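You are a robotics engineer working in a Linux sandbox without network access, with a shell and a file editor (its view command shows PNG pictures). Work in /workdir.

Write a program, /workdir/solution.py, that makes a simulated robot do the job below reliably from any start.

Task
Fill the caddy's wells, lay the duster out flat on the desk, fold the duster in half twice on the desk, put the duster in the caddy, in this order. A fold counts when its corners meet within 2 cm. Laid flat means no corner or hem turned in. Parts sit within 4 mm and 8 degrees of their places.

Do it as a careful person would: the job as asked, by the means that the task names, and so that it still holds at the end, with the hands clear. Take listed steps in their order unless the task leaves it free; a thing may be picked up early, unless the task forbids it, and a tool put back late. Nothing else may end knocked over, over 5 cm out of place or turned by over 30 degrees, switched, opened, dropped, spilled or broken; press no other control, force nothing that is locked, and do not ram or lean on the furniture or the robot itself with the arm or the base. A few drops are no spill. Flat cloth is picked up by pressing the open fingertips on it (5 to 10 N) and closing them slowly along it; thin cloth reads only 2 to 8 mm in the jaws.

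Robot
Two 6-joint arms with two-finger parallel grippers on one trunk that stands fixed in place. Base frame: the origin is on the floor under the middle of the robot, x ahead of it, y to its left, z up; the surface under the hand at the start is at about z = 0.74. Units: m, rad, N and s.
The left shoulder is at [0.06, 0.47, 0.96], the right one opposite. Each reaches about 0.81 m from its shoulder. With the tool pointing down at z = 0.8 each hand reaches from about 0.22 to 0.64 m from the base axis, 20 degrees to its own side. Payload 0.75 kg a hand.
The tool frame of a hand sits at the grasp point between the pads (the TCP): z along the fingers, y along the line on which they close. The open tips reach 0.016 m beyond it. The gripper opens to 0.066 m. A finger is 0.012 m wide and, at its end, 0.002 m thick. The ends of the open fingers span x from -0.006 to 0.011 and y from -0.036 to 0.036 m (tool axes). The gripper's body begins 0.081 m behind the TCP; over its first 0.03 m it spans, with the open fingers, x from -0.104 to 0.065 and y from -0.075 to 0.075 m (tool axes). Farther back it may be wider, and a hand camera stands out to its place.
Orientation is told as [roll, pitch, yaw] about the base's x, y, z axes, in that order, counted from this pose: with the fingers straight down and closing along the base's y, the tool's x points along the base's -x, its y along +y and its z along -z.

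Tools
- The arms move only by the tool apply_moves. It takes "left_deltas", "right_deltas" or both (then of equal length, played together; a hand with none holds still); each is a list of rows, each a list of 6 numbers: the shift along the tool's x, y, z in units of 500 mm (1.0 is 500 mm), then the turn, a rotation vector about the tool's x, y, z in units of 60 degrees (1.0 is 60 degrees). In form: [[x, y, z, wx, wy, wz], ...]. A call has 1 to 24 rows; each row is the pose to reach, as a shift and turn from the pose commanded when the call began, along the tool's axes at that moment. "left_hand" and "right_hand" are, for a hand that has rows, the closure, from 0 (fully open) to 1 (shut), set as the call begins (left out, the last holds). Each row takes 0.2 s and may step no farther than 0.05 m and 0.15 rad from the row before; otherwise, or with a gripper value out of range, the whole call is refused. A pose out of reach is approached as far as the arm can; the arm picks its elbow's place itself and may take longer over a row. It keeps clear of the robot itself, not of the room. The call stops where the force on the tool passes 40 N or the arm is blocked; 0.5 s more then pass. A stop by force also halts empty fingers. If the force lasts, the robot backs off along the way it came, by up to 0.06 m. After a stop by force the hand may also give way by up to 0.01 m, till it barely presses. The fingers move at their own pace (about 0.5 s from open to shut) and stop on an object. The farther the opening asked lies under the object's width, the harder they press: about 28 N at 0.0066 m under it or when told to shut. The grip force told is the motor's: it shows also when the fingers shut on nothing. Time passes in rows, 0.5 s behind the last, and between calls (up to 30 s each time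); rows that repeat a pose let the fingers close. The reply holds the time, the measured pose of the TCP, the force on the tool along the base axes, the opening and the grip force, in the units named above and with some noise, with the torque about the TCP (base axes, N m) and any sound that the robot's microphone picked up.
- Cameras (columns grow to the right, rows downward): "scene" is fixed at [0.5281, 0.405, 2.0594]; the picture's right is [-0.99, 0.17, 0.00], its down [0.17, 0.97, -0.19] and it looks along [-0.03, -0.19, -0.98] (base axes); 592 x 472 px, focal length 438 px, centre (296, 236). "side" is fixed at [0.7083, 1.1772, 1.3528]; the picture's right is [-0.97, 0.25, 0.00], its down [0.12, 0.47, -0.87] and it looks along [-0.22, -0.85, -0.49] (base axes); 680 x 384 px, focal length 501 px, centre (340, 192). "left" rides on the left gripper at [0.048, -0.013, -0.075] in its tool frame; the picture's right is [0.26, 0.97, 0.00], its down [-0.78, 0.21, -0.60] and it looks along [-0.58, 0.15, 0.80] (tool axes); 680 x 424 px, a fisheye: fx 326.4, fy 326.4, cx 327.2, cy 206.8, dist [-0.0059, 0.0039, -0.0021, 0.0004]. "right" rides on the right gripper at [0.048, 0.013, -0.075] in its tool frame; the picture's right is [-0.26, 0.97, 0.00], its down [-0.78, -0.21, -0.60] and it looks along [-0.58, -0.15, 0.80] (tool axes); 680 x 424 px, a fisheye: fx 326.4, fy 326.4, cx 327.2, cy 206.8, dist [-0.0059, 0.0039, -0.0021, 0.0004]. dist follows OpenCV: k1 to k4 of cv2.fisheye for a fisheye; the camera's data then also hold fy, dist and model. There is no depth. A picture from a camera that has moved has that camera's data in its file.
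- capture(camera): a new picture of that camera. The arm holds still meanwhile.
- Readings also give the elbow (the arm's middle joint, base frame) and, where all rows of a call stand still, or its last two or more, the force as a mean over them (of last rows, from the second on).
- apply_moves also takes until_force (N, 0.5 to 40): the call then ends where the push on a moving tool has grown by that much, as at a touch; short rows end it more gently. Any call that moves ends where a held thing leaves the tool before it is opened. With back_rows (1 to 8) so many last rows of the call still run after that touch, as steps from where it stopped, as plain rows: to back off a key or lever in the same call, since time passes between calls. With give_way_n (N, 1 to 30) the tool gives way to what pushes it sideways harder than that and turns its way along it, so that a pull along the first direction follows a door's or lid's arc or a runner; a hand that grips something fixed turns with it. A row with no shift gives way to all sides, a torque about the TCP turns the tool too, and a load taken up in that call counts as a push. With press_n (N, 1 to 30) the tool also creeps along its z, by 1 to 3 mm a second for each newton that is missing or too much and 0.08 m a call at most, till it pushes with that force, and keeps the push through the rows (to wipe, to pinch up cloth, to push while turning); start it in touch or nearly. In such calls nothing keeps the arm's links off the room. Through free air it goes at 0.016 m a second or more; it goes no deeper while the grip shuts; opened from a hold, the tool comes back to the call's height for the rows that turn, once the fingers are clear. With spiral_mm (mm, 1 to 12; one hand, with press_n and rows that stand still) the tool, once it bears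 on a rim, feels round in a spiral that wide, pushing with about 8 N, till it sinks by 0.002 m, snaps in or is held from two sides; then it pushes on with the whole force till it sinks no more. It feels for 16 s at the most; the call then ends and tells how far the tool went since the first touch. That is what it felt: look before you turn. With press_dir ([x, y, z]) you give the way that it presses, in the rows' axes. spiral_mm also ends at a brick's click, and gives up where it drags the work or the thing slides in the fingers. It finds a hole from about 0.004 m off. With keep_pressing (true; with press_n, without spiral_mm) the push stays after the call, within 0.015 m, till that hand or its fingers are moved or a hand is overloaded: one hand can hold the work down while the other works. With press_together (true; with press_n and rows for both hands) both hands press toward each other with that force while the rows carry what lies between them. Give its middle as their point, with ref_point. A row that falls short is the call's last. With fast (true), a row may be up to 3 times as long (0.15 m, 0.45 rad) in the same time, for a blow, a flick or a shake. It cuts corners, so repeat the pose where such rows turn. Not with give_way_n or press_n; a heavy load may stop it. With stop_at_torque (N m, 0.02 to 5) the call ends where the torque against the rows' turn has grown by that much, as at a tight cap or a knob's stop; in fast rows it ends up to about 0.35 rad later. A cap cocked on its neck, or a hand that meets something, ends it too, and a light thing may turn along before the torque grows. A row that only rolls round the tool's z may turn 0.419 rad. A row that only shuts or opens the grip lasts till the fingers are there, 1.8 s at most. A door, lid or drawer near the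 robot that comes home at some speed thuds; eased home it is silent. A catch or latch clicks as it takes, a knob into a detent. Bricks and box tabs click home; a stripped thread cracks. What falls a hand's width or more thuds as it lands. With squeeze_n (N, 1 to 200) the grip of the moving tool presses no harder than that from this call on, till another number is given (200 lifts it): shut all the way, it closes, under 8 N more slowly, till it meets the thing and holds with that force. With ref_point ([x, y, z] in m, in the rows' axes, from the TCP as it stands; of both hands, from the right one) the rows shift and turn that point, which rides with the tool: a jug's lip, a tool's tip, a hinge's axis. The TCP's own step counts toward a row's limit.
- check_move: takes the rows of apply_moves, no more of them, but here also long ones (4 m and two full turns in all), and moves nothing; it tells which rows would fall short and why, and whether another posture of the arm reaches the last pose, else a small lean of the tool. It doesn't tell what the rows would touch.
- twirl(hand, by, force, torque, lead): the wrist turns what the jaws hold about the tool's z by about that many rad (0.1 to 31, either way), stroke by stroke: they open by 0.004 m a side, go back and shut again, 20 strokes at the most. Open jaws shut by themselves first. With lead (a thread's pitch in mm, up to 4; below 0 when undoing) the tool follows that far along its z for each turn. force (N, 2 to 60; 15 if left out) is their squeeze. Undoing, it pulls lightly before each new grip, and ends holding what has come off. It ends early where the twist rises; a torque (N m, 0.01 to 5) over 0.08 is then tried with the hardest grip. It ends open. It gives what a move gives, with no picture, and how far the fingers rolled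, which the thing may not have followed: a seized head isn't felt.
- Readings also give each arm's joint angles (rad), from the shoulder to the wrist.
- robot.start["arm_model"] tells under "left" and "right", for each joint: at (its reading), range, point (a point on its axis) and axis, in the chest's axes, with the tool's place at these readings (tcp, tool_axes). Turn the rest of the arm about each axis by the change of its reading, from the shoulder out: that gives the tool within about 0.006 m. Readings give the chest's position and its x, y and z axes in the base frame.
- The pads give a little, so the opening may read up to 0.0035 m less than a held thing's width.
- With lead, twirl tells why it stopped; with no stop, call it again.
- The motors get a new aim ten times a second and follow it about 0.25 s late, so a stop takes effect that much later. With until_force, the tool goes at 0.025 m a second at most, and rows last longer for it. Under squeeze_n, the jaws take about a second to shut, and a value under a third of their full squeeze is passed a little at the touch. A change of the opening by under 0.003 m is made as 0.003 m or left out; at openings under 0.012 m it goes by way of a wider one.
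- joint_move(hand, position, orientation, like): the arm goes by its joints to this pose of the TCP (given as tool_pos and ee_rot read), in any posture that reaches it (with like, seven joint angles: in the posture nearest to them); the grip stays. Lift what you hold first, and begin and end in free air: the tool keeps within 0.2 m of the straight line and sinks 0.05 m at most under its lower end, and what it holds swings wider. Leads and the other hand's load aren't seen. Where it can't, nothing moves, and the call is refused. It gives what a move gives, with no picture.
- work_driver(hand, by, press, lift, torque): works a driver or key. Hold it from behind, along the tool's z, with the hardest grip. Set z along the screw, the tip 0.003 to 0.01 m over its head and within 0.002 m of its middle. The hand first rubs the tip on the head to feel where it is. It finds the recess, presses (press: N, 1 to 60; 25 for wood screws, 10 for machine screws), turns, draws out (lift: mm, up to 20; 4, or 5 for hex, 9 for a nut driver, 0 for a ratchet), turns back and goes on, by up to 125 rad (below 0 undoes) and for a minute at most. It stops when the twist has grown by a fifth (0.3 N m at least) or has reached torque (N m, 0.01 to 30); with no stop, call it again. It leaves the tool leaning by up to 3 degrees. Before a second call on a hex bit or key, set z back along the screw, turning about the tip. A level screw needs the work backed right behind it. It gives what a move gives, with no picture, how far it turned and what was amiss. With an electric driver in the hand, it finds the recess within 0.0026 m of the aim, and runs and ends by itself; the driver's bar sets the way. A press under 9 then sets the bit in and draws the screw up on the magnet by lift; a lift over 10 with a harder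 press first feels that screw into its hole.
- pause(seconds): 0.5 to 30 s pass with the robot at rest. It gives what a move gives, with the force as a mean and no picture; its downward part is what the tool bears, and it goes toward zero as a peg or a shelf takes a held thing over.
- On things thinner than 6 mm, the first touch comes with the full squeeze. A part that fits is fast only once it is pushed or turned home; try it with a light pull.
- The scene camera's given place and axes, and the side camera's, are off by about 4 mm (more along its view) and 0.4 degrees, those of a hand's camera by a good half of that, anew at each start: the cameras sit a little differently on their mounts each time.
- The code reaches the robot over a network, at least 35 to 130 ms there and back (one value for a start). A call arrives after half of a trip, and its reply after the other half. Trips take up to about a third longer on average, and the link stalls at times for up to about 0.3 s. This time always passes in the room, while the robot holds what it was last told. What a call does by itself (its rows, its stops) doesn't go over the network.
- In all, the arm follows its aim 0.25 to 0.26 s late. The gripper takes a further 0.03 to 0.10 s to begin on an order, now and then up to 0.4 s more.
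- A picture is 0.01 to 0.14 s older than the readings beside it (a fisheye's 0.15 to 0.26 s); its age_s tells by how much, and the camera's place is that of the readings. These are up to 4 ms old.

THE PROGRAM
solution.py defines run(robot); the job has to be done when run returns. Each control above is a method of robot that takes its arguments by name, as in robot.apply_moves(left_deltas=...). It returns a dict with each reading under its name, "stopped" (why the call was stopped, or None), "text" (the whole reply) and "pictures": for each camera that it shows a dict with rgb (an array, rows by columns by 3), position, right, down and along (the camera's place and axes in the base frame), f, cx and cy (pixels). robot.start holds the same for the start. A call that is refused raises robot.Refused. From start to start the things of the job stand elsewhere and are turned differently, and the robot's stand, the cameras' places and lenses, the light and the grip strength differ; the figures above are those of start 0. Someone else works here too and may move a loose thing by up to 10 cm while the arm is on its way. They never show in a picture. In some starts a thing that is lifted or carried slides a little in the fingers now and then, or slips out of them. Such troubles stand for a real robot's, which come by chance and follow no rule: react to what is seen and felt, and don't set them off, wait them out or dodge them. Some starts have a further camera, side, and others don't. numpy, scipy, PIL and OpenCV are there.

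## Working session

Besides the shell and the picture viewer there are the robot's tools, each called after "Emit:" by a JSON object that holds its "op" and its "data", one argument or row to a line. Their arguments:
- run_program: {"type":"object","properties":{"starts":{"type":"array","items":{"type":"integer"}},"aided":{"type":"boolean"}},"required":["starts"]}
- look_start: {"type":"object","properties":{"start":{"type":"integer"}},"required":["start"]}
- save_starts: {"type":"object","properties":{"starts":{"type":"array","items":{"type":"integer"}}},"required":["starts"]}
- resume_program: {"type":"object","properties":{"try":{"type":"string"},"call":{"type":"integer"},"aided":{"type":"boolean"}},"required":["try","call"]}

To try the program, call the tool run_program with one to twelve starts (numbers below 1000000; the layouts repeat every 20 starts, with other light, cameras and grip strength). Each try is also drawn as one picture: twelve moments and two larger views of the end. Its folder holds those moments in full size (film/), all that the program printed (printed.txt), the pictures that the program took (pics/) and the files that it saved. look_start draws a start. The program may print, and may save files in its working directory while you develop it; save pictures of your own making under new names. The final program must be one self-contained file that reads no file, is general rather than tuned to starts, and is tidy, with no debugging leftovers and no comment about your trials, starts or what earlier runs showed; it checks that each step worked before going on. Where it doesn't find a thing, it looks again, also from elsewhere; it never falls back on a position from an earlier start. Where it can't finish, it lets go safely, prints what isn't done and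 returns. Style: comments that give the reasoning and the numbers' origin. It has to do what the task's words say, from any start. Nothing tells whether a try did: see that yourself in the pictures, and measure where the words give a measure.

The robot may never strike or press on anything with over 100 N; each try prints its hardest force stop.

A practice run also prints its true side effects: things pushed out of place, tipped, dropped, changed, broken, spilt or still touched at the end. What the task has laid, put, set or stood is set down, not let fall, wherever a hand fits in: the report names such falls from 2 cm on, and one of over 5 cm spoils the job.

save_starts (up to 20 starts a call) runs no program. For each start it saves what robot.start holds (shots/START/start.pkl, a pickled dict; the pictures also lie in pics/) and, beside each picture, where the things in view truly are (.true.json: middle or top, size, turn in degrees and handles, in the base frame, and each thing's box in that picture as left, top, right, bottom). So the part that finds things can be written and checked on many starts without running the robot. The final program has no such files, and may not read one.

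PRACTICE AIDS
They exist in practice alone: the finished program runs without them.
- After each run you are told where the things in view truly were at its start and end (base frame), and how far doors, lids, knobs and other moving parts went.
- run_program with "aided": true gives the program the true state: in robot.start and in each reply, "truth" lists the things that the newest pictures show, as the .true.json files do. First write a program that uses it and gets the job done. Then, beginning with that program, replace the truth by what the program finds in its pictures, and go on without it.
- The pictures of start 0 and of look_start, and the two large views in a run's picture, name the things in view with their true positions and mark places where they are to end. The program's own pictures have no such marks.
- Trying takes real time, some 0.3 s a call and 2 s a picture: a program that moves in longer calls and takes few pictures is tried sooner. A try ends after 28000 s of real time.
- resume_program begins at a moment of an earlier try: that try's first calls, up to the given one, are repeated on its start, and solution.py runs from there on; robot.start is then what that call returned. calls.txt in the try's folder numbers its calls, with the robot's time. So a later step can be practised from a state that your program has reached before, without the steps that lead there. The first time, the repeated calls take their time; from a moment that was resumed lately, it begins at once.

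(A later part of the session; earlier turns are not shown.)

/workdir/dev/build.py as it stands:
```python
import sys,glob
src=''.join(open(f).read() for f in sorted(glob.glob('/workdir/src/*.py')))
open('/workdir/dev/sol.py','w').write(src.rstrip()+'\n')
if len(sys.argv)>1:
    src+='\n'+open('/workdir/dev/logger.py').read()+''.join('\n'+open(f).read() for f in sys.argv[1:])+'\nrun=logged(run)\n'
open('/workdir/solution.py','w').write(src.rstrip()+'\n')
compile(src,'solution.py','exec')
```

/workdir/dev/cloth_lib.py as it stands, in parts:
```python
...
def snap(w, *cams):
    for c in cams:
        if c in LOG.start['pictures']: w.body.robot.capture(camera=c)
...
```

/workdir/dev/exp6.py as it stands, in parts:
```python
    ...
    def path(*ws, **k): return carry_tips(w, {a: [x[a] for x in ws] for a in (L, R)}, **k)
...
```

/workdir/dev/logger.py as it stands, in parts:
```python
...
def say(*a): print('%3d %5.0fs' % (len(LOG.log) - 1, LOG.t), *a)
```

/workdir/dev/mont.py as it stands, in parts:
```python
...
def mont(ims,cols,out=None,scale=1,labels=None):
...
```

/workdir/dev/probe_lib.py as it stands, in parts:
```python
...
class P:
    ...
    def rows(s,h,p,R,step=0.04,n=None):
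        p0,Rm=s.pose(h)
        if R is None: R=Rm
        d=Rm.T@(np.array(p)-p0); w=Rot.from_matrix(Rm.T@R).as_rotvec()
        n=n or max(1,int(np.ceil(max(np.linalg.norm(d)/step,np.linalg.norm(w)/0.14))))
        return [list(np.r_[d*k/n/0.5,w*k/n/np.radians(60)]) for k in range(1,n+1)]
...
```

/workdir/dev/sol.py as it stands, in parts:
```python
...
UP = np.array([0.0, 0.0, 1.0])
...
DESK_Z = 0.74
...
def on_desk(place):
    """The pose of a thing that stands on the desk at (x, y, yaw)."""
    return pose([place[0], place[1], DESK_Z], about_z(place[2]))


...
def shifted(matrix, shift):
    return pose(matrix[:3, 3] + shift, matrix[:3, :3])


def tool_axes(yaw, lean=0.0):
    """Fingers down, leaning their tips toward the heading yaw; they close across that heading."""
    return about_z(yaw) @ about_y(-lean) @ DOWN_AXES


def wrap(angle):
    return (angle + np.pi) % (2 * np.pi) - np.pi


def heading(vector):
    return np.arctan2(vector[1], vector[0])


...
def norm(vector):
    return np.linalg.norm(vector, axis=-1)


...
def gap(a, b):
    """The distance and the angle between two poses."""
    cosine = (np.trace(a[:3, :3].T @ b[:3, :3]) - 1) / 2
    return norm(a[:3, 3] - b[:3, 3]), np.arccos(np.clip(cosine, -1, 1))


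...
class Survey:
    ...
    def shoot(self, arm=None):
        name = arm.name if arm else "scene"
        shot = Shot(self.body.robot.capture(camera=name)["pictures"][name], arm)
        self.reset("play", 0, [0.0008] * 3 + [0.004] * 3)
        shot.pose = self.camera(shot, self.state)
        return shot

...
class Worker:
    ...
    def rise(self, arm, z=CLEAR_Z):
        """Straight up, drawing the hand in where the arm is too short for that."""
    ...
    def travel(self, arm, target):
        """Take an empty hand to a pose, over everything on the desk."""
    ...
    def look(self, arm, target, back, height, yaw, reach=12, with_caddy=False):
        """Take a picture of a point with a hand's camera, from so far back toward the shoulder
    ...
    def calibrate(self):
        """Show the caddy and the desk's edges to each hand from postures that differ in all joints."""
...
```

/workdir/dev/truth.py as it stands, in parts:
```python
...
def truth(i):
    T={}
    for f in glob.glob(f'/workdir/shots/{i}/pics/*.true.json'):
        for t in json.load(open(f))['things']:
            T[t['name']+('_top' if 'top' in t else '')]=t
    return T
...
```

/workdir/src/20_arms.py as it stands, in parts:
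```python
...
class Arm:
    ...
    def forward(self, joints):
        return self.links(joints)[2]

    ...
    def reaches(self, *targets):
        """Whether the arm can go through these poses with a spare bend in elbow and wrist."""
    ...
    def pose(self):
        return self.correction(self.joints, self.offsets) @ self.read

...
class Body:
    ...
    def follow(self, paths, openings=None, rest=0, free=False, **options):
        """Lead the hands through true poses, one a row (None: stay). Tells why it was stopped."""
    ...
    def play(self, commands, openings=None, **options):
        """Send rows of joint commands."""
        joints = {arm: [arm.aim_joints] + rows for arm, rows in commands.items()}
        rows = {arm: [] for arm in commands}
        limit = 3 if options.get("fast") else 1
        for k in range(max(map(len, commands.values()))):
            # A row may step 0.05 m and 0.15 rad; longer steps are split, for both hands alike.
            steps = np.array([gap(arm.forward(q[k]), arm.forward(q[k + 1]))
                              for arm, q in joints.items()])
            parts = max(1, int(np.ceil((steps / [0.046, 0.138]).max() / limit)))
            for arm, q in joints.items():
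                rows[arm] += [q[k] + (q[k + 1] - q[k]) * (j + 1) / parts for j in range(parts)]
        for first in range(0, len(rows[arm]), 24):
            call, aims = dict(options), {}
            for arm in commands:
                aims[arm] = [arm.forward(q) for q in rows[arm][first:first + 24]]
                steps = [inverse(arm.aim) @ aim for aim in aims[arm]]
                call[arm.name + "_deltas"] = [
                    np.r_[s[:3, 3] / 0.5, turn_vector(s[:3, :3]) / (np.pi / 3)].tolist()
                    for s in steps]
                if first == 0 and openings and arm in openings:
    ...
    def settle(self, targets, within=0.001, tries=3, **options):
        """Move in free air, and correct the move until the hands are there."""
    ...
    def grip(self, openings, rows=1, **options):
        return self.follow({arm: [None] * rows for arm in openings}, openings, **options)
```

```bash
cd /workdir && cat dev/exp7.py dev/plot_lay.py dev/truth.py dev/layouts.py dev/crop.py dev/crop2.py dev/showlog.py dev/t_scene.py; python3 -c "
import sys; sys.path.insert(0,'dev')
from truth import *
import json
print(json.dumps(truth(0))[:3500])"
```

```text
def mm(*vs): return ' '.join('(%s)' % ','.join('%d' % round(x * 1000) for x in v) for v in vs)
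def run(robot):
    w = Worker(robot); w.calibrate(); L = w.left; b = w.body; w.squeeze = 60
    k = corners(w); folded = LOG.T['duster']['lies_open'] < 0.7
    if folded: ids = list(np.argsort(-k[:, 1])[:2]); other = list(np.argsort(-k[:, 1])[2:]); ids.sort(key=lambda i: k[i, 2])
    else:
        near = np.argsort(k[:, 0])[:2]; far = np.argsort(k[:, 0])[2:]; ids = [near[k[near, 1].argmax()]]; other = [far[k[far, 1].argmax()]]
    if folded: trials = [(.03, .05, 0, .02), (.03, .05, 8, .02), (.03, .05, 16, .02), (.04, .05, 0, .02), (.04, .05, 12, .02), (.025, .04, 16, .02), (.025, .04, 24, .02), (.035, .066, 10, .02), (.05, .066, 0, .02), (.05, .066, 10, .02)]
    else: trials = [(.025, .04, 0, .015), (.025, .04, 8, .015), (.025, .04, 16, .015), (.03, .05, 0, .015), (.03, .05, 8, .015), (.04, .05, 0, .015), (.04, .05, 8, .015), (.03, .066, 8, .015), (.02, .04, 12, .015), (.02, .03, 20, .015), (.05, .05, 0, .015)]
    for bite, opening, roll, inset in trials:
        k = np.array(LOG.T['duster']['own_corners']); p = k[ids, :2].mean(0); u = unit(k[other, :2].mean(0) - p)
        v = np.array([u[1], -u[0]])
        g = p + (bite - opening / 2) * u + inset * v
        spot = best_yaw(L, g, heading(v)); sign = np.sign(toward(spot[1]) @ v)
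        pinch(w, {L: spot}, opening, roll={L: sign * np.radians(roll)})
        ty = L.pose[:3, 1] * np.sign(L.pose[:2, 1] @ u); at = tipof(L)[:2] - g
        carry_tips(w, {L: [([*(g + 0.01 * u), DESK_Z + 0.035], spot[1], 0), ([*(g + 0.035 * u), DESK_Z + 0.07], spot[1], 0)]}, rest=1); snap(w, 'left')
        k = np.array(LOG.T['duster']['own_corners']); F = np.array([[*u, 0], [*v, 0], [0, 0, 1]])
        tell(w, 'bite', bite, 'open', opening, 'roll %.0f' % np.degrees(np.arcsin(ty[2])), 'off', mm(F[:2, :2] @ at), 'tipz', L.touch, 'w2 %.1f' % (L.width * 1000), 'corner-tip', mm(*[F @ (k[i] - tipof(L)) for i in ids]))
        carry_tips(w, {L: [([*(g + 0.0 * u), DESK_Z + 0.035], spot[1], 0), ([*(p + inset * v + 0.008 * u), DESK_Z + 0.012], spot[1], 0)]})
        let_go(w, [L], 0.035); snap(w, 'left')
import sys; sys.path.insert(0,'/workdir/dev')
from truth import *; from mont import mont; import cv2
import sol
S=260
def P(p): return (int((0.95-p[1])*S*0.95), int((1.02-p[0])*S*0.95))
def poly(im,c,sz,yaw,col,t=1):
    R=sol.about_z(yaw)[:2,:2]; pts=sol.rectangle((0,0),np.array(sz))@R.T+np.array(c[:2])
    cv2.polylines(im,[np.array([P(p) for p in pts])],True,col,t)
def draw(i,T=None):
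    T=T or truth(i); im=np.full((250,400,3),255,np.uint8)
    poly(im,T['desk_top']['top'],(.7,1.2),0,(150,150,150))
    for s in (1,-1):
        for r,col in((.597,(0,180,0)),(.70,(180,220,180))): cv2.circle(im,P((.06,.47*s)),int(r*S*.95),col,1)
    c=T['caddy']; yaw=np.radians(c['yaw']); poly(im,c['centre'],(.25,.276),yaw,(160,130,0),2)
    for n,(m,sz) in sol.WELLS.items():
        p=sol.carry(sol.on_desk([*c['centre'][:2],yaw]),[*m,0]); cv2.circle(im,P(p),4,(0,0,0),-1)
    for n,col in (('polish bottle',(255,0,0)),('pot brush',(0,120,200)),('pumice block',(90,90,90)),('dry sponge',(180,100,255))):
        cv2.circle(im,P(T[n]['centre']),6,col,-1)
    cv2.fillPoly(im,[np.array([P(p) for p in T['duster']['corners']])],(0,210,230))
    cv2.line(im,P((.19,.7)),P((.19,-.7)),(0,0,0),1); cv2.line(im,P((.1,0)),P((.25,0)),(0,0,0),1)
    return im
if __name__=='__main__':
    mont([draw(i) for i in range(20)],4,'/workdir/dev/a.png',1,labels=list(range(20)))
import json,glob,pickle,numpy as np
def truth(i):
    T={}
    for f in glob.glob(f'/workdir/shots/{i}/pics/*.true.json'):
        for t in json.load(open(f))['things']:
            T[t['name']+('_top' if 'top' in t else '')]=t
    return T
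def start(i): return pickle.load(open(f'/workdir/shots/{i}/start.pkl','rb'))
LAYOUTS={0: [0.658, -0.248], 1: [0.543, -0.214], 2: [0.636, -0.173], 3: [0.499, -0.297], 4: [0.577, -0.357], 5: [0.555, -0.154], 6: [0.623, -0.329], 7: [0.7, -0.236], 8: [0.628, -0.114], 9: [0.653, -0.268], 10: [0.685, -0.235], 11: [0.577, -0.308], 12: [0.704, -0.207], 13: [0.642, -0.245], 14: [0.583, -0.068], 15: [0.571, -0.321], 16: [0.606, -0.1], 17: [0.672, -0.299], 18: [0.591, 0.066], 19: [0.616, -0.162]}
def layout():
    c=np.array(LOG.start_truth["caddy"]["centre"][:2]); return min(LAYOUTS,key=lambda k:norm(c-LAYOUTS[k]))
import sys,glob,json,cv2,numpy as np; sys.path.insert(0,'/workdir/dev')
from mont import mont
def plan(f,x=(0.2,0.8),y=(-0.1,0.65),cell=0.002,z=0.745):
    d=json.load(open(f[:-4]+'.json')); im=cv2.imread(f)
    X,Y=np.meshgrid(np.arange(x[1],x[0],-cell),np.arange(y[1],y[0],-cell),indexing='ij')
    P=np.dstack([X,Y,np.full_like(X,z)])-d['position']
    c=np.dstack([P@d['right'],P@d['down'],P@d['along']])
    if d.get('model')=='fisheye':
        r=np.hypot(c[...,0],c[...,1])+1e-9; s=np.arctan2(r,c[...,2])/r
    else: s=1/c[...,2]
    u=(c[...,0]*s*d['f']+d['cx']-.5).astype(np.float32); v=(c[...,1]*s*d['f']+d['cy']-.5).astype(np.float32)
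    return cv2.remap(im,u,v,cv2.INTER_CUBIC)
if __name__=='__main__':
    cols=int(sys.argv[1]); first=int(sys.argv[2]); ims=[];lab=[]
    for r in sys.argv[3:]:
        for f in sorted(glob.glob(f'/workdir/runs/{r}/pics/*_scene.png')):
            if int(f.split('/')[-1][:3])>=first: ims.append(plan(f)); lab.append(r[-7:]+' '+f.split('/')[-1][:3])
    mont(ims,cols,'/workdir/dev/a.png',1,lab)
import sys,glob; sys.path.insert(0,'/workdir/dev')
from crop import plan; from mont import mont
n=int(sys.argv[1]); ims=[];lab=[]
for r in sys.argv[2:]:
    for f in sorted(glob.glob(f'/workdir/runs/{r}/pics/*_scene.png'))[-n:]:
        ims.append(plan(f,(0.22,0.70),(-0.16,0.36),0.002)); lab.append(r[-7:]+' '+f.split('/')[-1][:3])
mont(ims,n,'/workdir/dev/a.png',1,lab)
import sys,pickle; sys.path.insert(0,'/workdir/dev')
import numpy as np
np.set_printoptions(precision=1,suppress=True,linewidth=200)
log=pickle.load(open(f'/workdir/runs/{sys.argv[1]}/log.pkl','rb'))
for i in range(int(sys.argv[2]),min(int(sys.argv[3]),len(log))):
    n,k,o=log[i]
    if n=='capture': print(i,'capture',k['camera']); continue
    if 'refused' in o: print(i,n,o); continue
    for a in ('left','right'):
        if (a+'_deltas' in k or k.get('hand')==a) and (len(sys.argv)<5 or sys.argv[4]==a):
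            d=k.get(a+'_deltas')
            print(i,n[:5],a[0],d and len(d),d and np.array(d[-1][:3])*500,'hand',k.get(a+'_hand') and round(k.get(a+'_hand'),2),np.array(o[a+'_tool_pos'])*1000,np.array(o[a+'_force']).round(),'w',o[a+'_width'],(o['stopped'] or '')[8:70], [l for l in o['text'].split('\n') if 'short' in l or 'clear' in l][:1] or '')
import sys; sys.path.insert(0,'/workdir/dev')
from sol import *; from truth import *
np.set_printoptions(precision=1,suppress=True,linewidth=200)
class R: pass
import time
for i in range(20):
    r=R(); r.start=start(i); r.capture=lambda camera: r.start
    b=Body(r); s=Survey(b); T=truth(i); t0=time.time()
    sh=s.shoot(); s.find_desk(sh); ok=s.find_caddy(sh)
    e=s.caddy-[*T['caddy']['centre'][:2],np.radians(T['caddy']['yaw'])]; e[2]=wrap(e[2])
    out=[i,ok,round(sh.share,2),round(sh.surprise),e*[1e3,1e3,57.3],(s.desk-[*T['desk_top']['top'][:2],0])*[1e3,1e3,57.3]]
    for arm in b.arms:
        sh=s.shoot(arm); ok=s.fit(sh,45); out+=[arm.name[0],ok,round(getattr(sh,'share',0),2),round(getattr(sh,'surprise',0)),np.degrees(gap(sh.pose,sh.given)[1]).round(1)]
    print(*out,round(time.time()-t0,1))
{"caddy": {"name": "caddy", "centre": [0.658, -0.248, 0.76], "size": [0.25, 0.276, 0.04], "yaw": 158.0, "tilt": 0, "foot_top_z": [0.74, 0.78], "box": [12, 99, 116, 282]}, "polish bottle": {"name": "polish bottle", "centre": [0.415, -0.307, 0.797], "size": [0.038, 0.038, 0.114], "yaw": 150.0, "tilt": 0, "foot_top_z": [0.74, 0.854], "box": [-33, 47, 51, 116]}, "pot brush": {"name": "pot brush", "centre": [0.317, -0.331, 0.776], "size": [0.05, 0.05, 0.073], "yaw": -156.0, "tilt": 0, "foot_top_z": [0.74, 0.813], "box": [-16, -46, 57, 40]}, "pumice block": {"name": "pumice block", "centre": [0.409, -0.189, 0.775], "size": [0.026, 0.046,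 0.07], "yaw": -67.0, "tilt": 0, "foot_top_z": [0.74, 0.81], "box": [41, 44, 118, 114]}, "dry sponge": {"name": "dry sponge", "centre": [0.377, -0.412, 0.782], "size": [0.03, 0.055, 0.085], "yaw": -104.0, "tilt": 0, "foot_top_z": [0.74, 0.825], "box": [-25, 7, 15, 72]}, "duster": {"name": "duster", "centre": [0.425, 0.207, 0.762], "corners": [[0.304, 0.208, 0.747], [0.496, 0.093, 0.743], [0.549, 0.235, 0.761], [0.342, 0.258, 0.768]], "top_z": 0.799, "own_corners": [[0.549, 0.235, 0.761], [0.466, 0.282, 0.743], [0.351, 0.147, 0.744], [0.496, 0.093, 0.743]], "lies_open": 0.28, "box": [305, 48, 501, 247]}, "desk_top": {"name": "desk", "top": [0.599, 0.09, 0.74], "size": [1.18, 0.68], "yaw": 90.0}, "caddy_top": {"name": "caddy", "top": [0.671, -0.217, 0.745], "size": [0.238, 0.196], "yaw": 158.0}}
```

```bash
cd /workdir && python3 dev/build.py && python3 dev/plot_lay.py
```

```text
(no output)
```

View /workdir/dev/a.png

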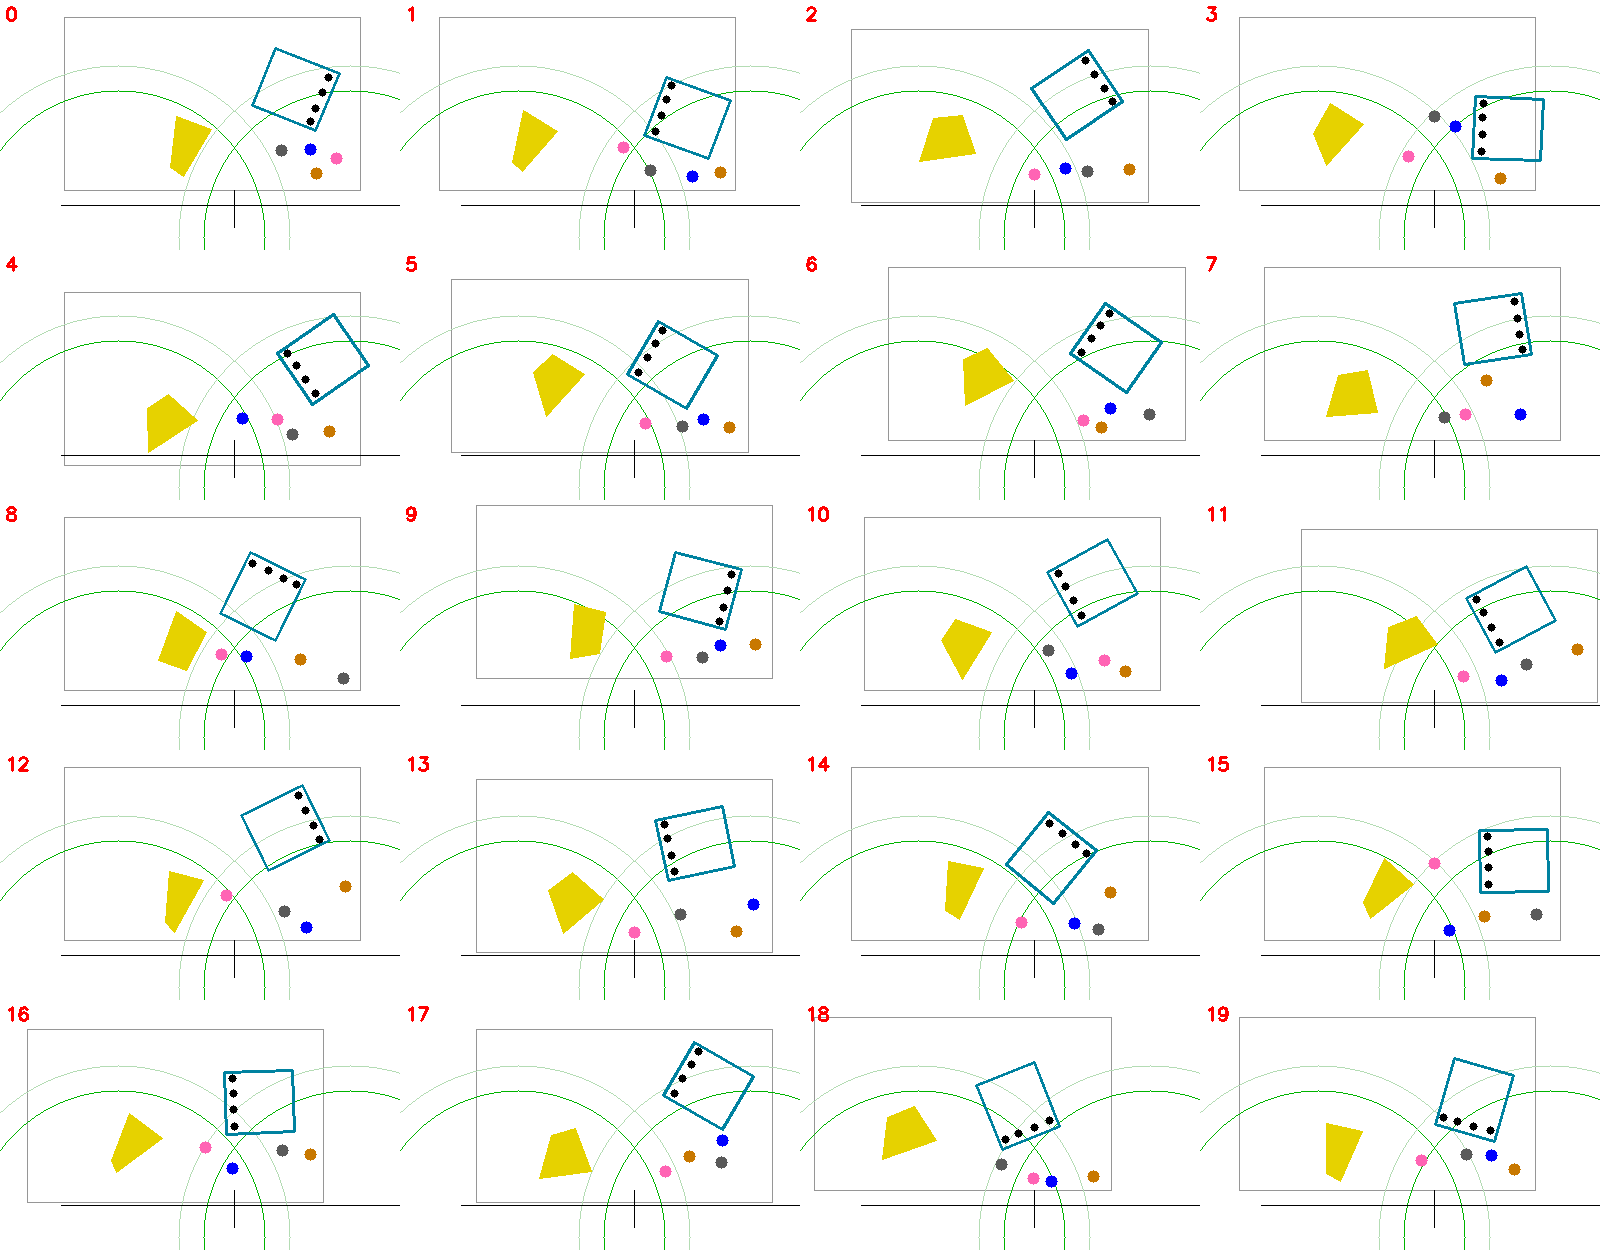

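View /workdir/start0/pics/000_scene.png

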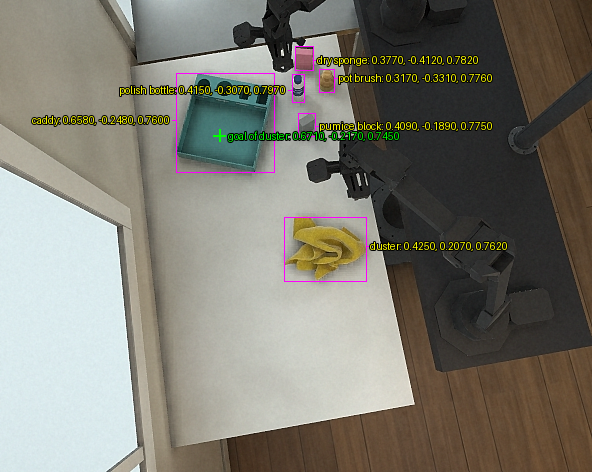

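```bash
cd /workdir && cat dev/mont.py && cat > dev/item_crops.py <<'E'
import sys,glob,json,cv2,numpy as np; sys.path.insert(0,'/workdir/dev')
from mont import mont
names=['polish bottle','pot brush','pumice block','dry sponge']; ims=[];lab=[]
for n in names:
    c=[]
    for f in glob.glob('/workdir/shots/*/pics/*.true.json'):
        if 'right' not in f: continue
        for t in json.load(open(f))['things']:
            if t['name']==n:
                b=t['box']
                if b[0]>30 and b[1]>10 and b[2]<650 and b[3]<330: c.append(((b[2]-b[0])*(b[3]-b[1]),f,b))
    for _,f,b in sorted(c)[::-1][:6]:
        im=cv2.imread(f.replace('.true.json','.png')); cx,cy=(b[0]+b[2])//2,(b[1]+b[3])//2
        im=cv2.copyMakeBorder(im,80,80,80,80,0); ims.append(cv2.resize(im[cy+10:cy+150,cx+10:cx+150],None,fx=1.8,fy=1.8,interpolation=cv2.INTER_CUBIC)); lab.append(f.split('/')[3])
mont(ims,6,'/workdir/dev/a.png',1,lab)
E
python3 dev/item_crops.py
```

```text
import sys,cv2,numpy as np
def mont(ims,cols,out=None,scale=1,labels=None):
    h=max(i.shape[0] for i in ims); w=max(i.shape[1] for i in ims)
    rows=(len(ims)+cols-1)//cols
    M=np.zeros((rows*h,cols*w,3),np.uint8)
    for k,i in enumerate(ims):
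        i=i.copy()
        if labels: cv2.putText(i,str(labels[k]),(5,20),0,0.6,(0,0,255),2)
        r,c=divmod(k,cols); M[r*h:r*h+i.shape[0],c*w:c*w+i.shape[1]]=i
    if scale!=1: M=cv2.resize(M,None,fx=scale,fy=scale,interpolation=cv2.INTER_AREA if scale<1 else cv2.INTER_CUBIC)
    if out: cv2.imwrite(out,M)
    return M
if __name__=='__main__':
    out=sys.argv[1]; cols=int(sys.argv[2]); sc=float(sys.argv[3]); fs=sys.argv[4:]
    mont([cv2.imread(f) for f in fs],cols,out,sc,labels=[f.split('/')[-1][:-4] for f in fs])Traceback (most recent call last):
  File "/workdir/dev/item_crops.py", line 10, in <module>
    b=t['box']
      ~^^^^^^^
KeyError: 'box'
```

View /workdir/dev/a.png

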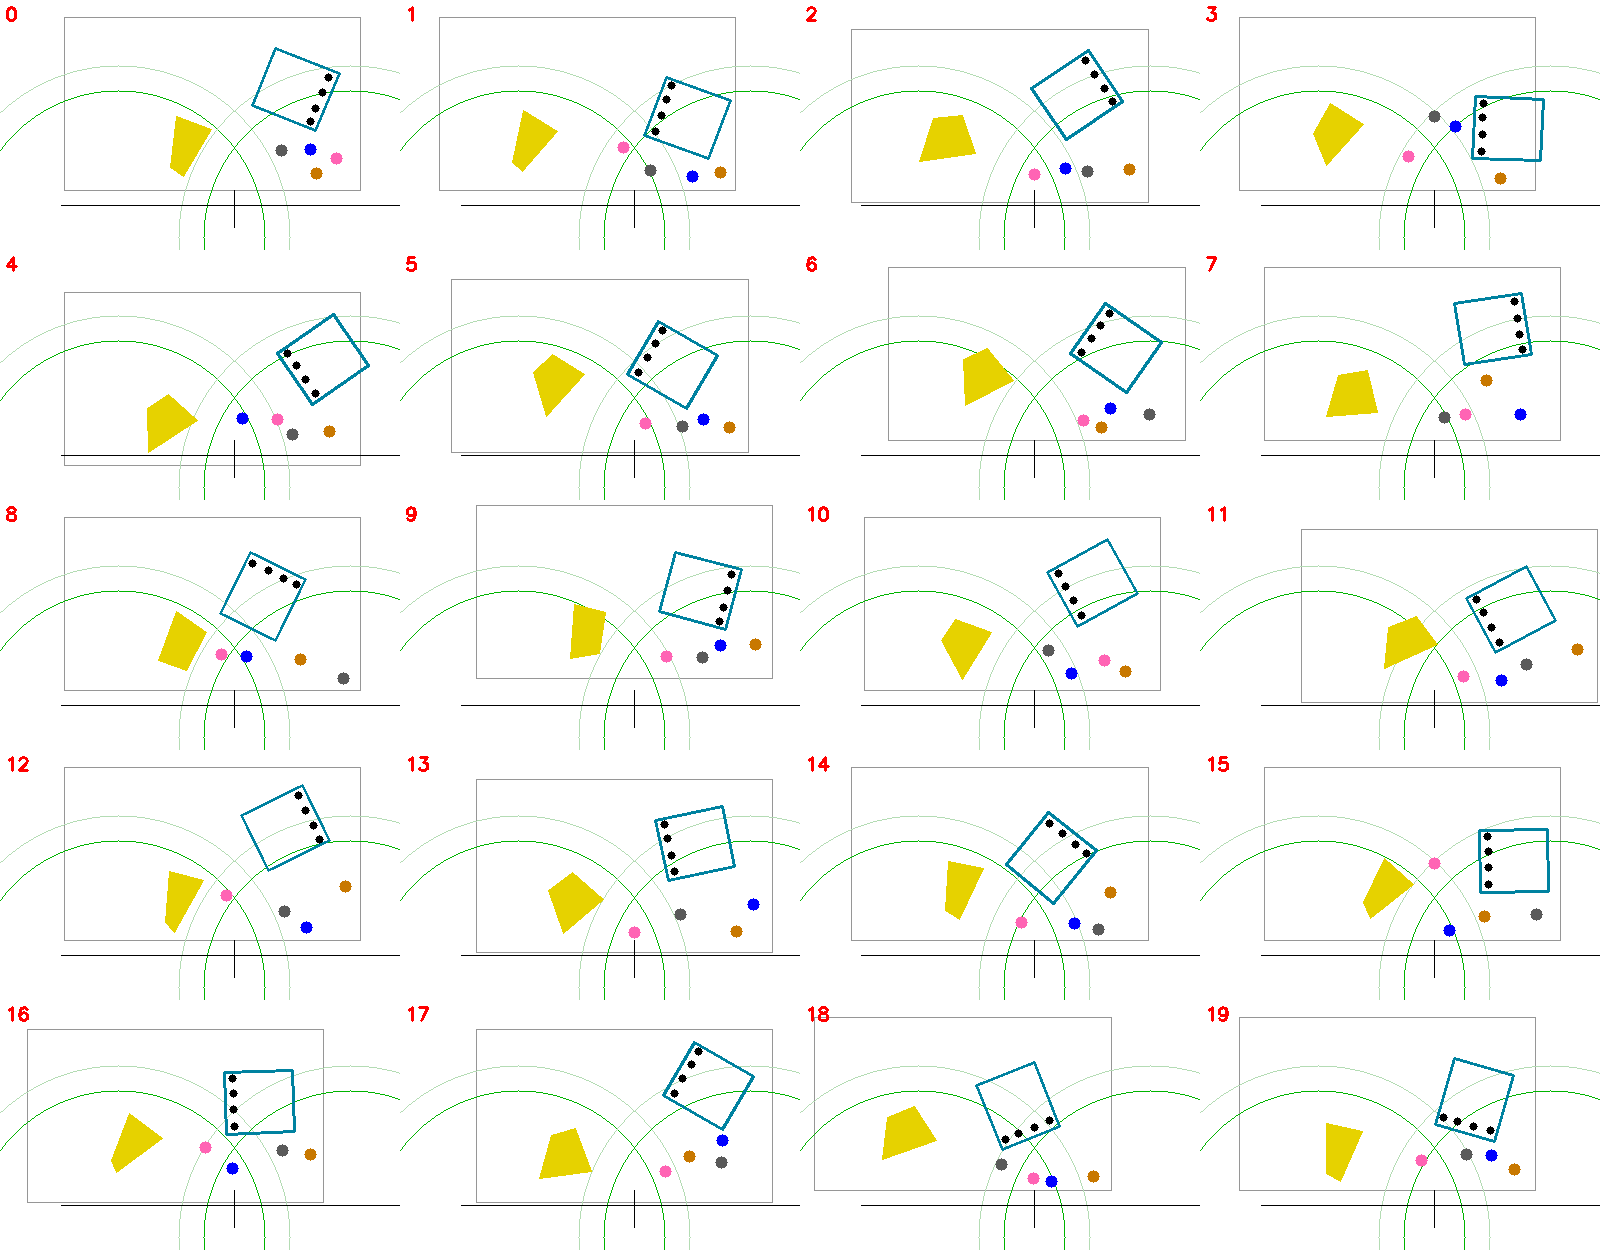

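```bash
cd /workdir && python3 - <<'E'
import re
s=open('src/20_arms.py').read()
old=s[s.index("            steps = np.array([gap(arm.forward(q[k])"):s.index("        for first in range(0, len(rows[arm]), 24):")]
new='''            for parts in itertools.count(1):
                pieces = {arm: np.linspace(q[k], q[k + 1], parts + 1) for arm, q in joints.items()}
                steps = [gap(arm.forward(a), arm.forward(b))
                         for arm, piece in pieces.items() for a, b in zip(piece, piece[1:])]
                if np.all(np.array(steps) < [0.048, 0.145]):
                    break
            for arm, piece in pieces.items():
                rows[arm] += list(piece[1:])
'''
s=s.replace(old,new).replace('        limit = 3 if options.get("fast") else 1\n','')
open('src/20_arms.py','w').write(s)
E
cat > dev/exp8.py <<'E'
def place_of(n):
    t = LOG.T[n]; return np.array([*t['centre'][:2], np.radians(t['yaw'])])
def run(robot):
    w = Worker(robot); w.calibrate(); R = w.right; b = w.body; snap(w, 'scene')
    for n, h in (('polish bottle', .075), ('pot brush', .06), ('pumice block', .055), ('dry sponge', .068)):
        p = place_of(n); out = heading(p[:2] - R.shoulder[:2])
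        w.look(R, np.r_[p[:2], .78], 0.13, 0.16, 0)
        yaw = out
        if n[:2] != 'po': yaw = min([p[2] + np.pi / 2, p[2] - np.pi / 2], key=lambda a: abs(wrap(a - out)))
        g = pose([*p[:2], DESK_Z + h], tool_axes(yaw))
        w.travel(R, shifted(g, UP * 0.09)); b.settle({R: shifted(g, UP * 0.07)}, openings={R: 0.066}); w.survey.shoot(R)
        b.settle({R: g}); w.survey.shoot(R)
        b.grip({R: 0}, rows=2, squeeze_n=200); w0 = R.width; w.survey.shoot(R)
        b.settle({R: shifted(g, UP * 0.05)}); w.survey.shoot(R); snap(w, 'scene')
        say(n, 'w', w0, R.width, 'in hand', (np.array(LOG.T[n]['centre']) - R.pose[:3, 3]) * 1000, LOG.T[n]['tilt'])
        b.settle({R: shifted(g, UP * 0.001)}); b.grip({R: 0.066}); w.rise(R)
    snap(w, 'scene')
    for k, (depth, by) in enumerate(((.018, .5), (.018, -.5), (.033, .5), (.033, -.5))):
        c = place_of('caddy'); C = on_desk(c)
        walls = [((0, -.1365), 0), ((.1235, -.03), np.pi / 2), ((-.1235, -.03), np.pi / 2)]
        def grip_at(C, wall, flip): return C @ pose([*wall[0], .056 - depth], tool_axes(wall[1] + flip))
        ok = [(norm(grip_at(C, wl, f)[:2, 3] - R.shoulder[:2]), wl, f) for wl in walls for f in (0, np.pi) if R.reaches(*[grip_at(on_desk(c + [0, 0, a * by]), wl, f) for a in (0, .5, 1)])]
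        if not ok: continue
        _, wl, f = min(ok); g = grip_at(C, wl, f)
        b.grip({R: 0.02}); w.travel(R, shifted(g, UP * 0.05)); b.settle({R: g}); b.grip({R: 0}, rows=2); w0 = R.width; w.survey.shoot(R)
        b.follow({R: [grip_at(on_desk(c + [0, 0, a * by]), wl, f) for a in np.linspace(0, 1, 9)[1:]]}, rest=1); w.survey.shoot(R); snap(w, 'scene')
        say('caddy', wl[0], depth, 'w', w0, R.width, 'miss', (place_of('caddy') - c - [0, 0, by]) * [1000, 1000, 57.3], 'hand', np.array(gap(R.pose, grip_at(on_desk(c + [0, 0, by]), wl, f))) * [1000, 57.3], 'tilt', LOG.T['caddy']['tilt'])
        b.grip({R: 0.02}); w.rise(R, .86); snap(w, 'scene')
E
python3 dev/build.py dev/cloth_lib.py dev/exp8.py
```

```text
(no output)
```

Emit:
{"op": "run_program", "data": {
  "starts": [6,11,13],
  "aided": true
}}

```text
start 6: the program ran to its end; ended at 168 s after 178 calls; force stops 0; side effects: none; picture: runs/010_start6/film.png
truly, at the start (base frame, m): caddy middle [0.623, -0.329, 0.76], turned -35.0 degrees; polish bottle middle [0.379, -0.306, 0.797], turned -153.0 degrees; pot brush middle [0.301, -0.269, 0.776], turned 94.0 degrees; pumice block middle [0.356, -0.467, 0.775], turned 30.0 degrees; dry sponge middle [0.331, -0.196, 0.782], turned -90.0 degrees; duster middle [0.492, 0.225, 0.76], its own corners [[0.621, 0.19, 0.761], [0.573, 0.285, 0.743], [0.414, 0.207, 0.743], [0.491, 0.087, 0.746]], 29% lying open; desk top [0.599, -0.01, 0.74], turned 90.0 degrees; caddy top [0.603, -0.357, 0.745], turned -35.0 degrees
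truly, at the end (base frame, m): caddy middle [0.656, -0.327, 0.76], turned -43.0 degrees; polish bottle middle [0.379, -0.305, 0.797], turned -153.0 degrees; pot brush middle [0.301, -0.268, 0.777], turned 94.0 degrees; pumice block middle [0.36, -0.466, 0.775], turned 29.0 degrees; dry sponge middle [0.33, -0.195, 0.782], turned -90.0 degrees; duster middle [0.492, 0.225, 0.76], its own corners [[0.621, 0.19, 0.761], [0.573, 0.285, 0.743], [0.414, 0.207, 0.743], [0.491, 0.087, 0.746]], 29% lying open; desk top [0.599, -0.01, 0.74], turned 90.0 degrees; caddy top [0.633, -0.352, 0.745], turned -43.0 degrees
 48    46s polish bottle w 0.037 0.037 in hand [  0.574   0.659 -17.208] 0
 70    65s pot brush w 0.0304 0.0304 in hand [ -0.4     1.03  -22.975] 0
 93    86s pumice block w 0.0248 0.0248 in hand [ -0.086  -0.505 -19.419] 0
117   109s dry sponge w 0.0143 0.0143 in hand [ -1.263  -0.471 -24.314] 0
133   125s caddy (-0.1235, -0.03) 0.018 w 0.0037 0.0051 miss [  2.    -20.     -8.649] hand [1.76  1.992] tilt 0
147   138s caddy (-0.1235, -0.03) 0.018 w 0.0037 0.0046 miss [ 4.    15.     6.648] hand [1.377 2.302] tilt 0
162   152s caddy (0, -0.1365) 0.033 w 0.0039 0.0055 miss [ 25.     -9.    -11.649] hand [3.035 2.077] tilt 0
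175   165s caddy (-0.1235, -0.03) 0.033 w 0.0037 0.0041 miss [ 2.    16.     5.648] hand [4.926 2.206] tilt 0

start 11: the program ran to its end; ended at 164 s after 174 calls; force stops 0; side effects: none; picture: runs/010_start11/film.png
truly, at the start (base frame, m): caddy middle [0.577, -0.308, 0.76], turned 28.0 degrees; polish bottle middle [0.288, -0.269, 0.797], turned 147.0 degrees; pot brush middle [0.414, -0.58, 0.776], turned -7.0 degrees; pumice block middle [0.355, -0.372, 0.775], turned -104.0 degrees; dry sponge middle [0.304, -0.118, 0.782], turned 93.0 degrees; duster middle [0.437, 0.124, 0.766], its own corners [[0.548, 0.073, 0.743], [0.5, 0.184, 0.743], [0.372, 0.111, 0.743], [0.437, -0.011, 0.751]], 23% lying open; desk top [0.549, -0.06, 0.74], turned 90.0 degrees; caddy top [0.593, -0.339, 0.745], turned 28.0 degrees
truly, at the end (base frame, m): caddy middle [0.584, -0.304, 0.76], turned 24.0 degrees; polish bottle middle [0.287, -0.266, 0.797], turned 146.0 degrees; pot brush middle [0.413, -0.581, 0.777], turned -6.0 degrees; pumice block middle [0.355, -0.374, 0.775], turned -103.0 degrees; dry sponge middle [0.306, -0.117, 0.782], turned 93.0 degrees; duster middle [0.437, 0.124, 0.766], its own corners [[0.548, 0.073, 0.743], [0.5, 0.184, 0.743], [0.372, 0.111, 0.743], [0.437, -0.011, 0.751]], 23% lying open; desk top [0.549, -0.06, 0.74], turned 90.0 degrees; caddy top [0.598, -0.335, 0.745], turned 24.0 degrees
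 48    46s polish bottle w 0.0366 0.0366 in hand [ -2.663   2.73  -17.291] 1
 70    66s pot brush w 0.0303 0.0303 in hand [ -1.26   -1.553 -22.51 ] 1
 91    85s pumice block w 0.0252 0.0252 in hand [ -0.499  -1.342 -19.203] 0
112   104s dry sponge w 0.0155 0.0155 in hand [  0.362  -0.439 -24.211] 0
127   120s caddy (-0.1235, -0.03) 0.018 w 0.0037 0.0067 miss [ 26.    -18.    -15.649] hand [0.924 1.76 ] tilt 0
142   134s caddy (-0.1235, -0.03) 0.018 w 0.0037 0.0063 miss [-22.     20.     13.649] hand [1.487 1.713] tilt 0
157   148s caddy (-0.1235, -0.03) 0.033 w 0.0037 0.0067 miss [ 24.    -17.    -15.649] hand [1.906 1.934] tilt 0
171   161s caddy (-0.1235, -0.03) 0.033 w 0.0037 0.0063 miss [-20.     19.     13.649] hand [3.74  1.825] tilt 0

start 13: the program ran to its end; ended at 175 s after 182 calls; force stops 1, the hardest at 41 N; side effects: none; picture: runs/010_start13/film.png
truly, at the start (base frame, m): caddy middle [0.642, -0.245, 0.76], turned 12.0 degrees; polish bottle middle [0.396, -0.481, 0.797], turned 110.0 degrees; pot brush middle [0.287, -0.413, 0.776], turned -148.0 degrees; pumice block middle [0.355, -0.186, 0.775], turned -134.0 degrees; dry sponge middle [0.283, 0.002, 0.782], turned -93.0 degrees; duster middle [0.394, 0.257, 0.761], its own corners [[0.526, 0.252, 0.763], [0.452, 0.338, 0.743], [0.341, 0.218, 0.743], [0.43, 0.127, 0.747]], 28% lying open; desk top [0.549, 0.04, 0.74], turned 90.0 degrees; caddy top [0.65, -0.279, 0.745], turned 12.0 degrees
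truly, at the end (base frame, m): caddy middle [0.693, -0.241, 0.76], turned 23.0 degrees; polish bottle middle [0.393, -0.48, 0.797], turned 110.0 degrees; pot brush middle [0.289, -0.415, 0.777], turned -149.0 degrees; pumice block middle [0.357, -0.187, 0.775], turned -134.0 degrees; dry sponge middle [0.284, 0.001, 0.782], turned -92.0 degrees; duster middle [0.394, 0.257, 0.761], its own corners [[0.526, 0.252, 0.763], [0.452, 0.338, 0.743], [0.341, 0.218, 0.743], [0.43, 0.127, 0.747]], 28% lying open; desk top [0.549, 0.04, 0.74], turned 90.0 degrees; caddy top [0.706, -0.273, 0.745], turned 23.0 degrees
 52    50s polish bottle w 0.0372 0.0372 in hand [ -2.344   0.947 -19.516] 0
 75    70s pot brush w 0.0304 0.0304 in hand [  1.537  -1.677 -23.971] 0
 97    90s pumice block w 0.0252 0.0252 in hand [  1.766   0.175 -19.484] 1
121   113s dry sponge w 0.0153 0.0151 in hand [ -0.554  -2.992 -23.966] 1
136   129s caddy (-0.1235, -0.03) 0.018 w 0.0038 0.0065 miss [ 29.    -19.    -14.649] hand [1.3   1.788] tilt 0
  [call 147 stopped: in row 1 (right hand): the force on the tool passed its limit ]
151   143s caddy (-0.1235, -0.03) 0.018 w 0.0183 0.0187 miss [-1.    3.   27.65] hand [23.325  2.947] tilt 0
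166   156s caddy (-0.1235, -0.03) 0.033 w 0.0038 0.0073 miss [ 35.     -9.    -16.649] hand [7.188 1.596] tilt 0
179   173s caddy (-0.1235, -0.03) 0.033 w 0.0101 0.0063 miss [-11.     28.     14.649] hand [2.699 1.876] tilt 0
```

```bash
cd /workdir && ls runs/010_start6/pics | head -60 | tr '\n' ' '; python3 dev/showlog.py 010_start13 136 152; cd runs/010_start6/pics; F=$(ls *_right.png | sed -n '6,25p'); python3 /workdir/dev/mont.py /workdir/dev/a.png 5 0.56 $F
```

```text
000_left.json 000_left.png 000_right.json 000_right.png 000_scene.json 000_scene.png 000_side.json 000_side.png 003_scene.json 003_scene.png 004_scene.json 004_scene.png 007_right.json 007_right.png 011_right.json 011_right.png 014_right.json 014_right.png 018_right.json 018_right.png 023_left.json 023_left.png 026_left.json 026_left.png 030_left.json 030_left.png 033_left.json 033_left.png 036_scene.json 036_scene.png 039_right.json 039_right.png 045_right.json 045_right.png 047_right.json 047_right.png 050_right.json 050_right.png 054_right.json 054_right.png 055_scene.json 055_scene.png 064_right.json 064_right.png 070_right.json 070_right.png 072_right.json 072_right.png 074_right.json 074_right.png 079_right.json 079_right.png 080_scene.json 080_scene.png 089_right.json 089_right.png 096_right.json 096_right.png 098_right.json 098_right.png 136 capture scene
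137 apply r 1 [0. 0. 0.] hand 0.7 [ 573.2 -341.3  776. ] [-10.  -3.   3.] w 0.0195  
138 apply r 4 [  11.1   -3.4 -106.8] hand None [ 576.1 -342.5  859. ] [ 0. -0. -5.] w 0.0195  
139 capture scene
140 apply r 1 [0. 0. 0.] hand 0.7 [ 576.  -342.4  859.6] [ 0.  0. -6.] w 0.0195  
141 apply r 2 [  7.2  -1.3 -70. ] hand None [ 578.7 -342.4  930.5] [ 1.  0. -6.] w 0.0195  
142 joint r None None hand None [ 579.9 -340.   928.5] [-12.  -4.  -1.] w 0.0195  
143 apply r 5 [-10.5   4.4 105.2] hand None [ 580.8 -337.4  826.2] [3. 1. 4.] w 0.0195  
144 apply r 3 [-0.9  1.7 50.2] hand None [ 583.2 -336.8  795. ] [-2.  1. 28.] w 0.0225  
145 apply r 2 [-0.3  1.7  3.8] hand None [ 583.3 -336.8  795. ] [-6.  0. 30.] w 0.0225  
146 apply r 2 [-0.6  1.6  3.8] hand None [ 583.1 -336.8  795. ] [-8. -0. 32.] w 0.0221  
147 apply r 2 [0. 0. 0.] hand 1.0 [ 582.3 -337.6  796.2] [-0.  0.  2.] w 0.0183 in row 1 (right hand): the force on the tool passed its limit  
148 capture right
149 apply r 9 [-68.    0.8  17. ] hand None [ 563.5 -283.6  796.1] [-12.  -9.  16.] w 0.0187  
150 capture right
151 capture scene
```

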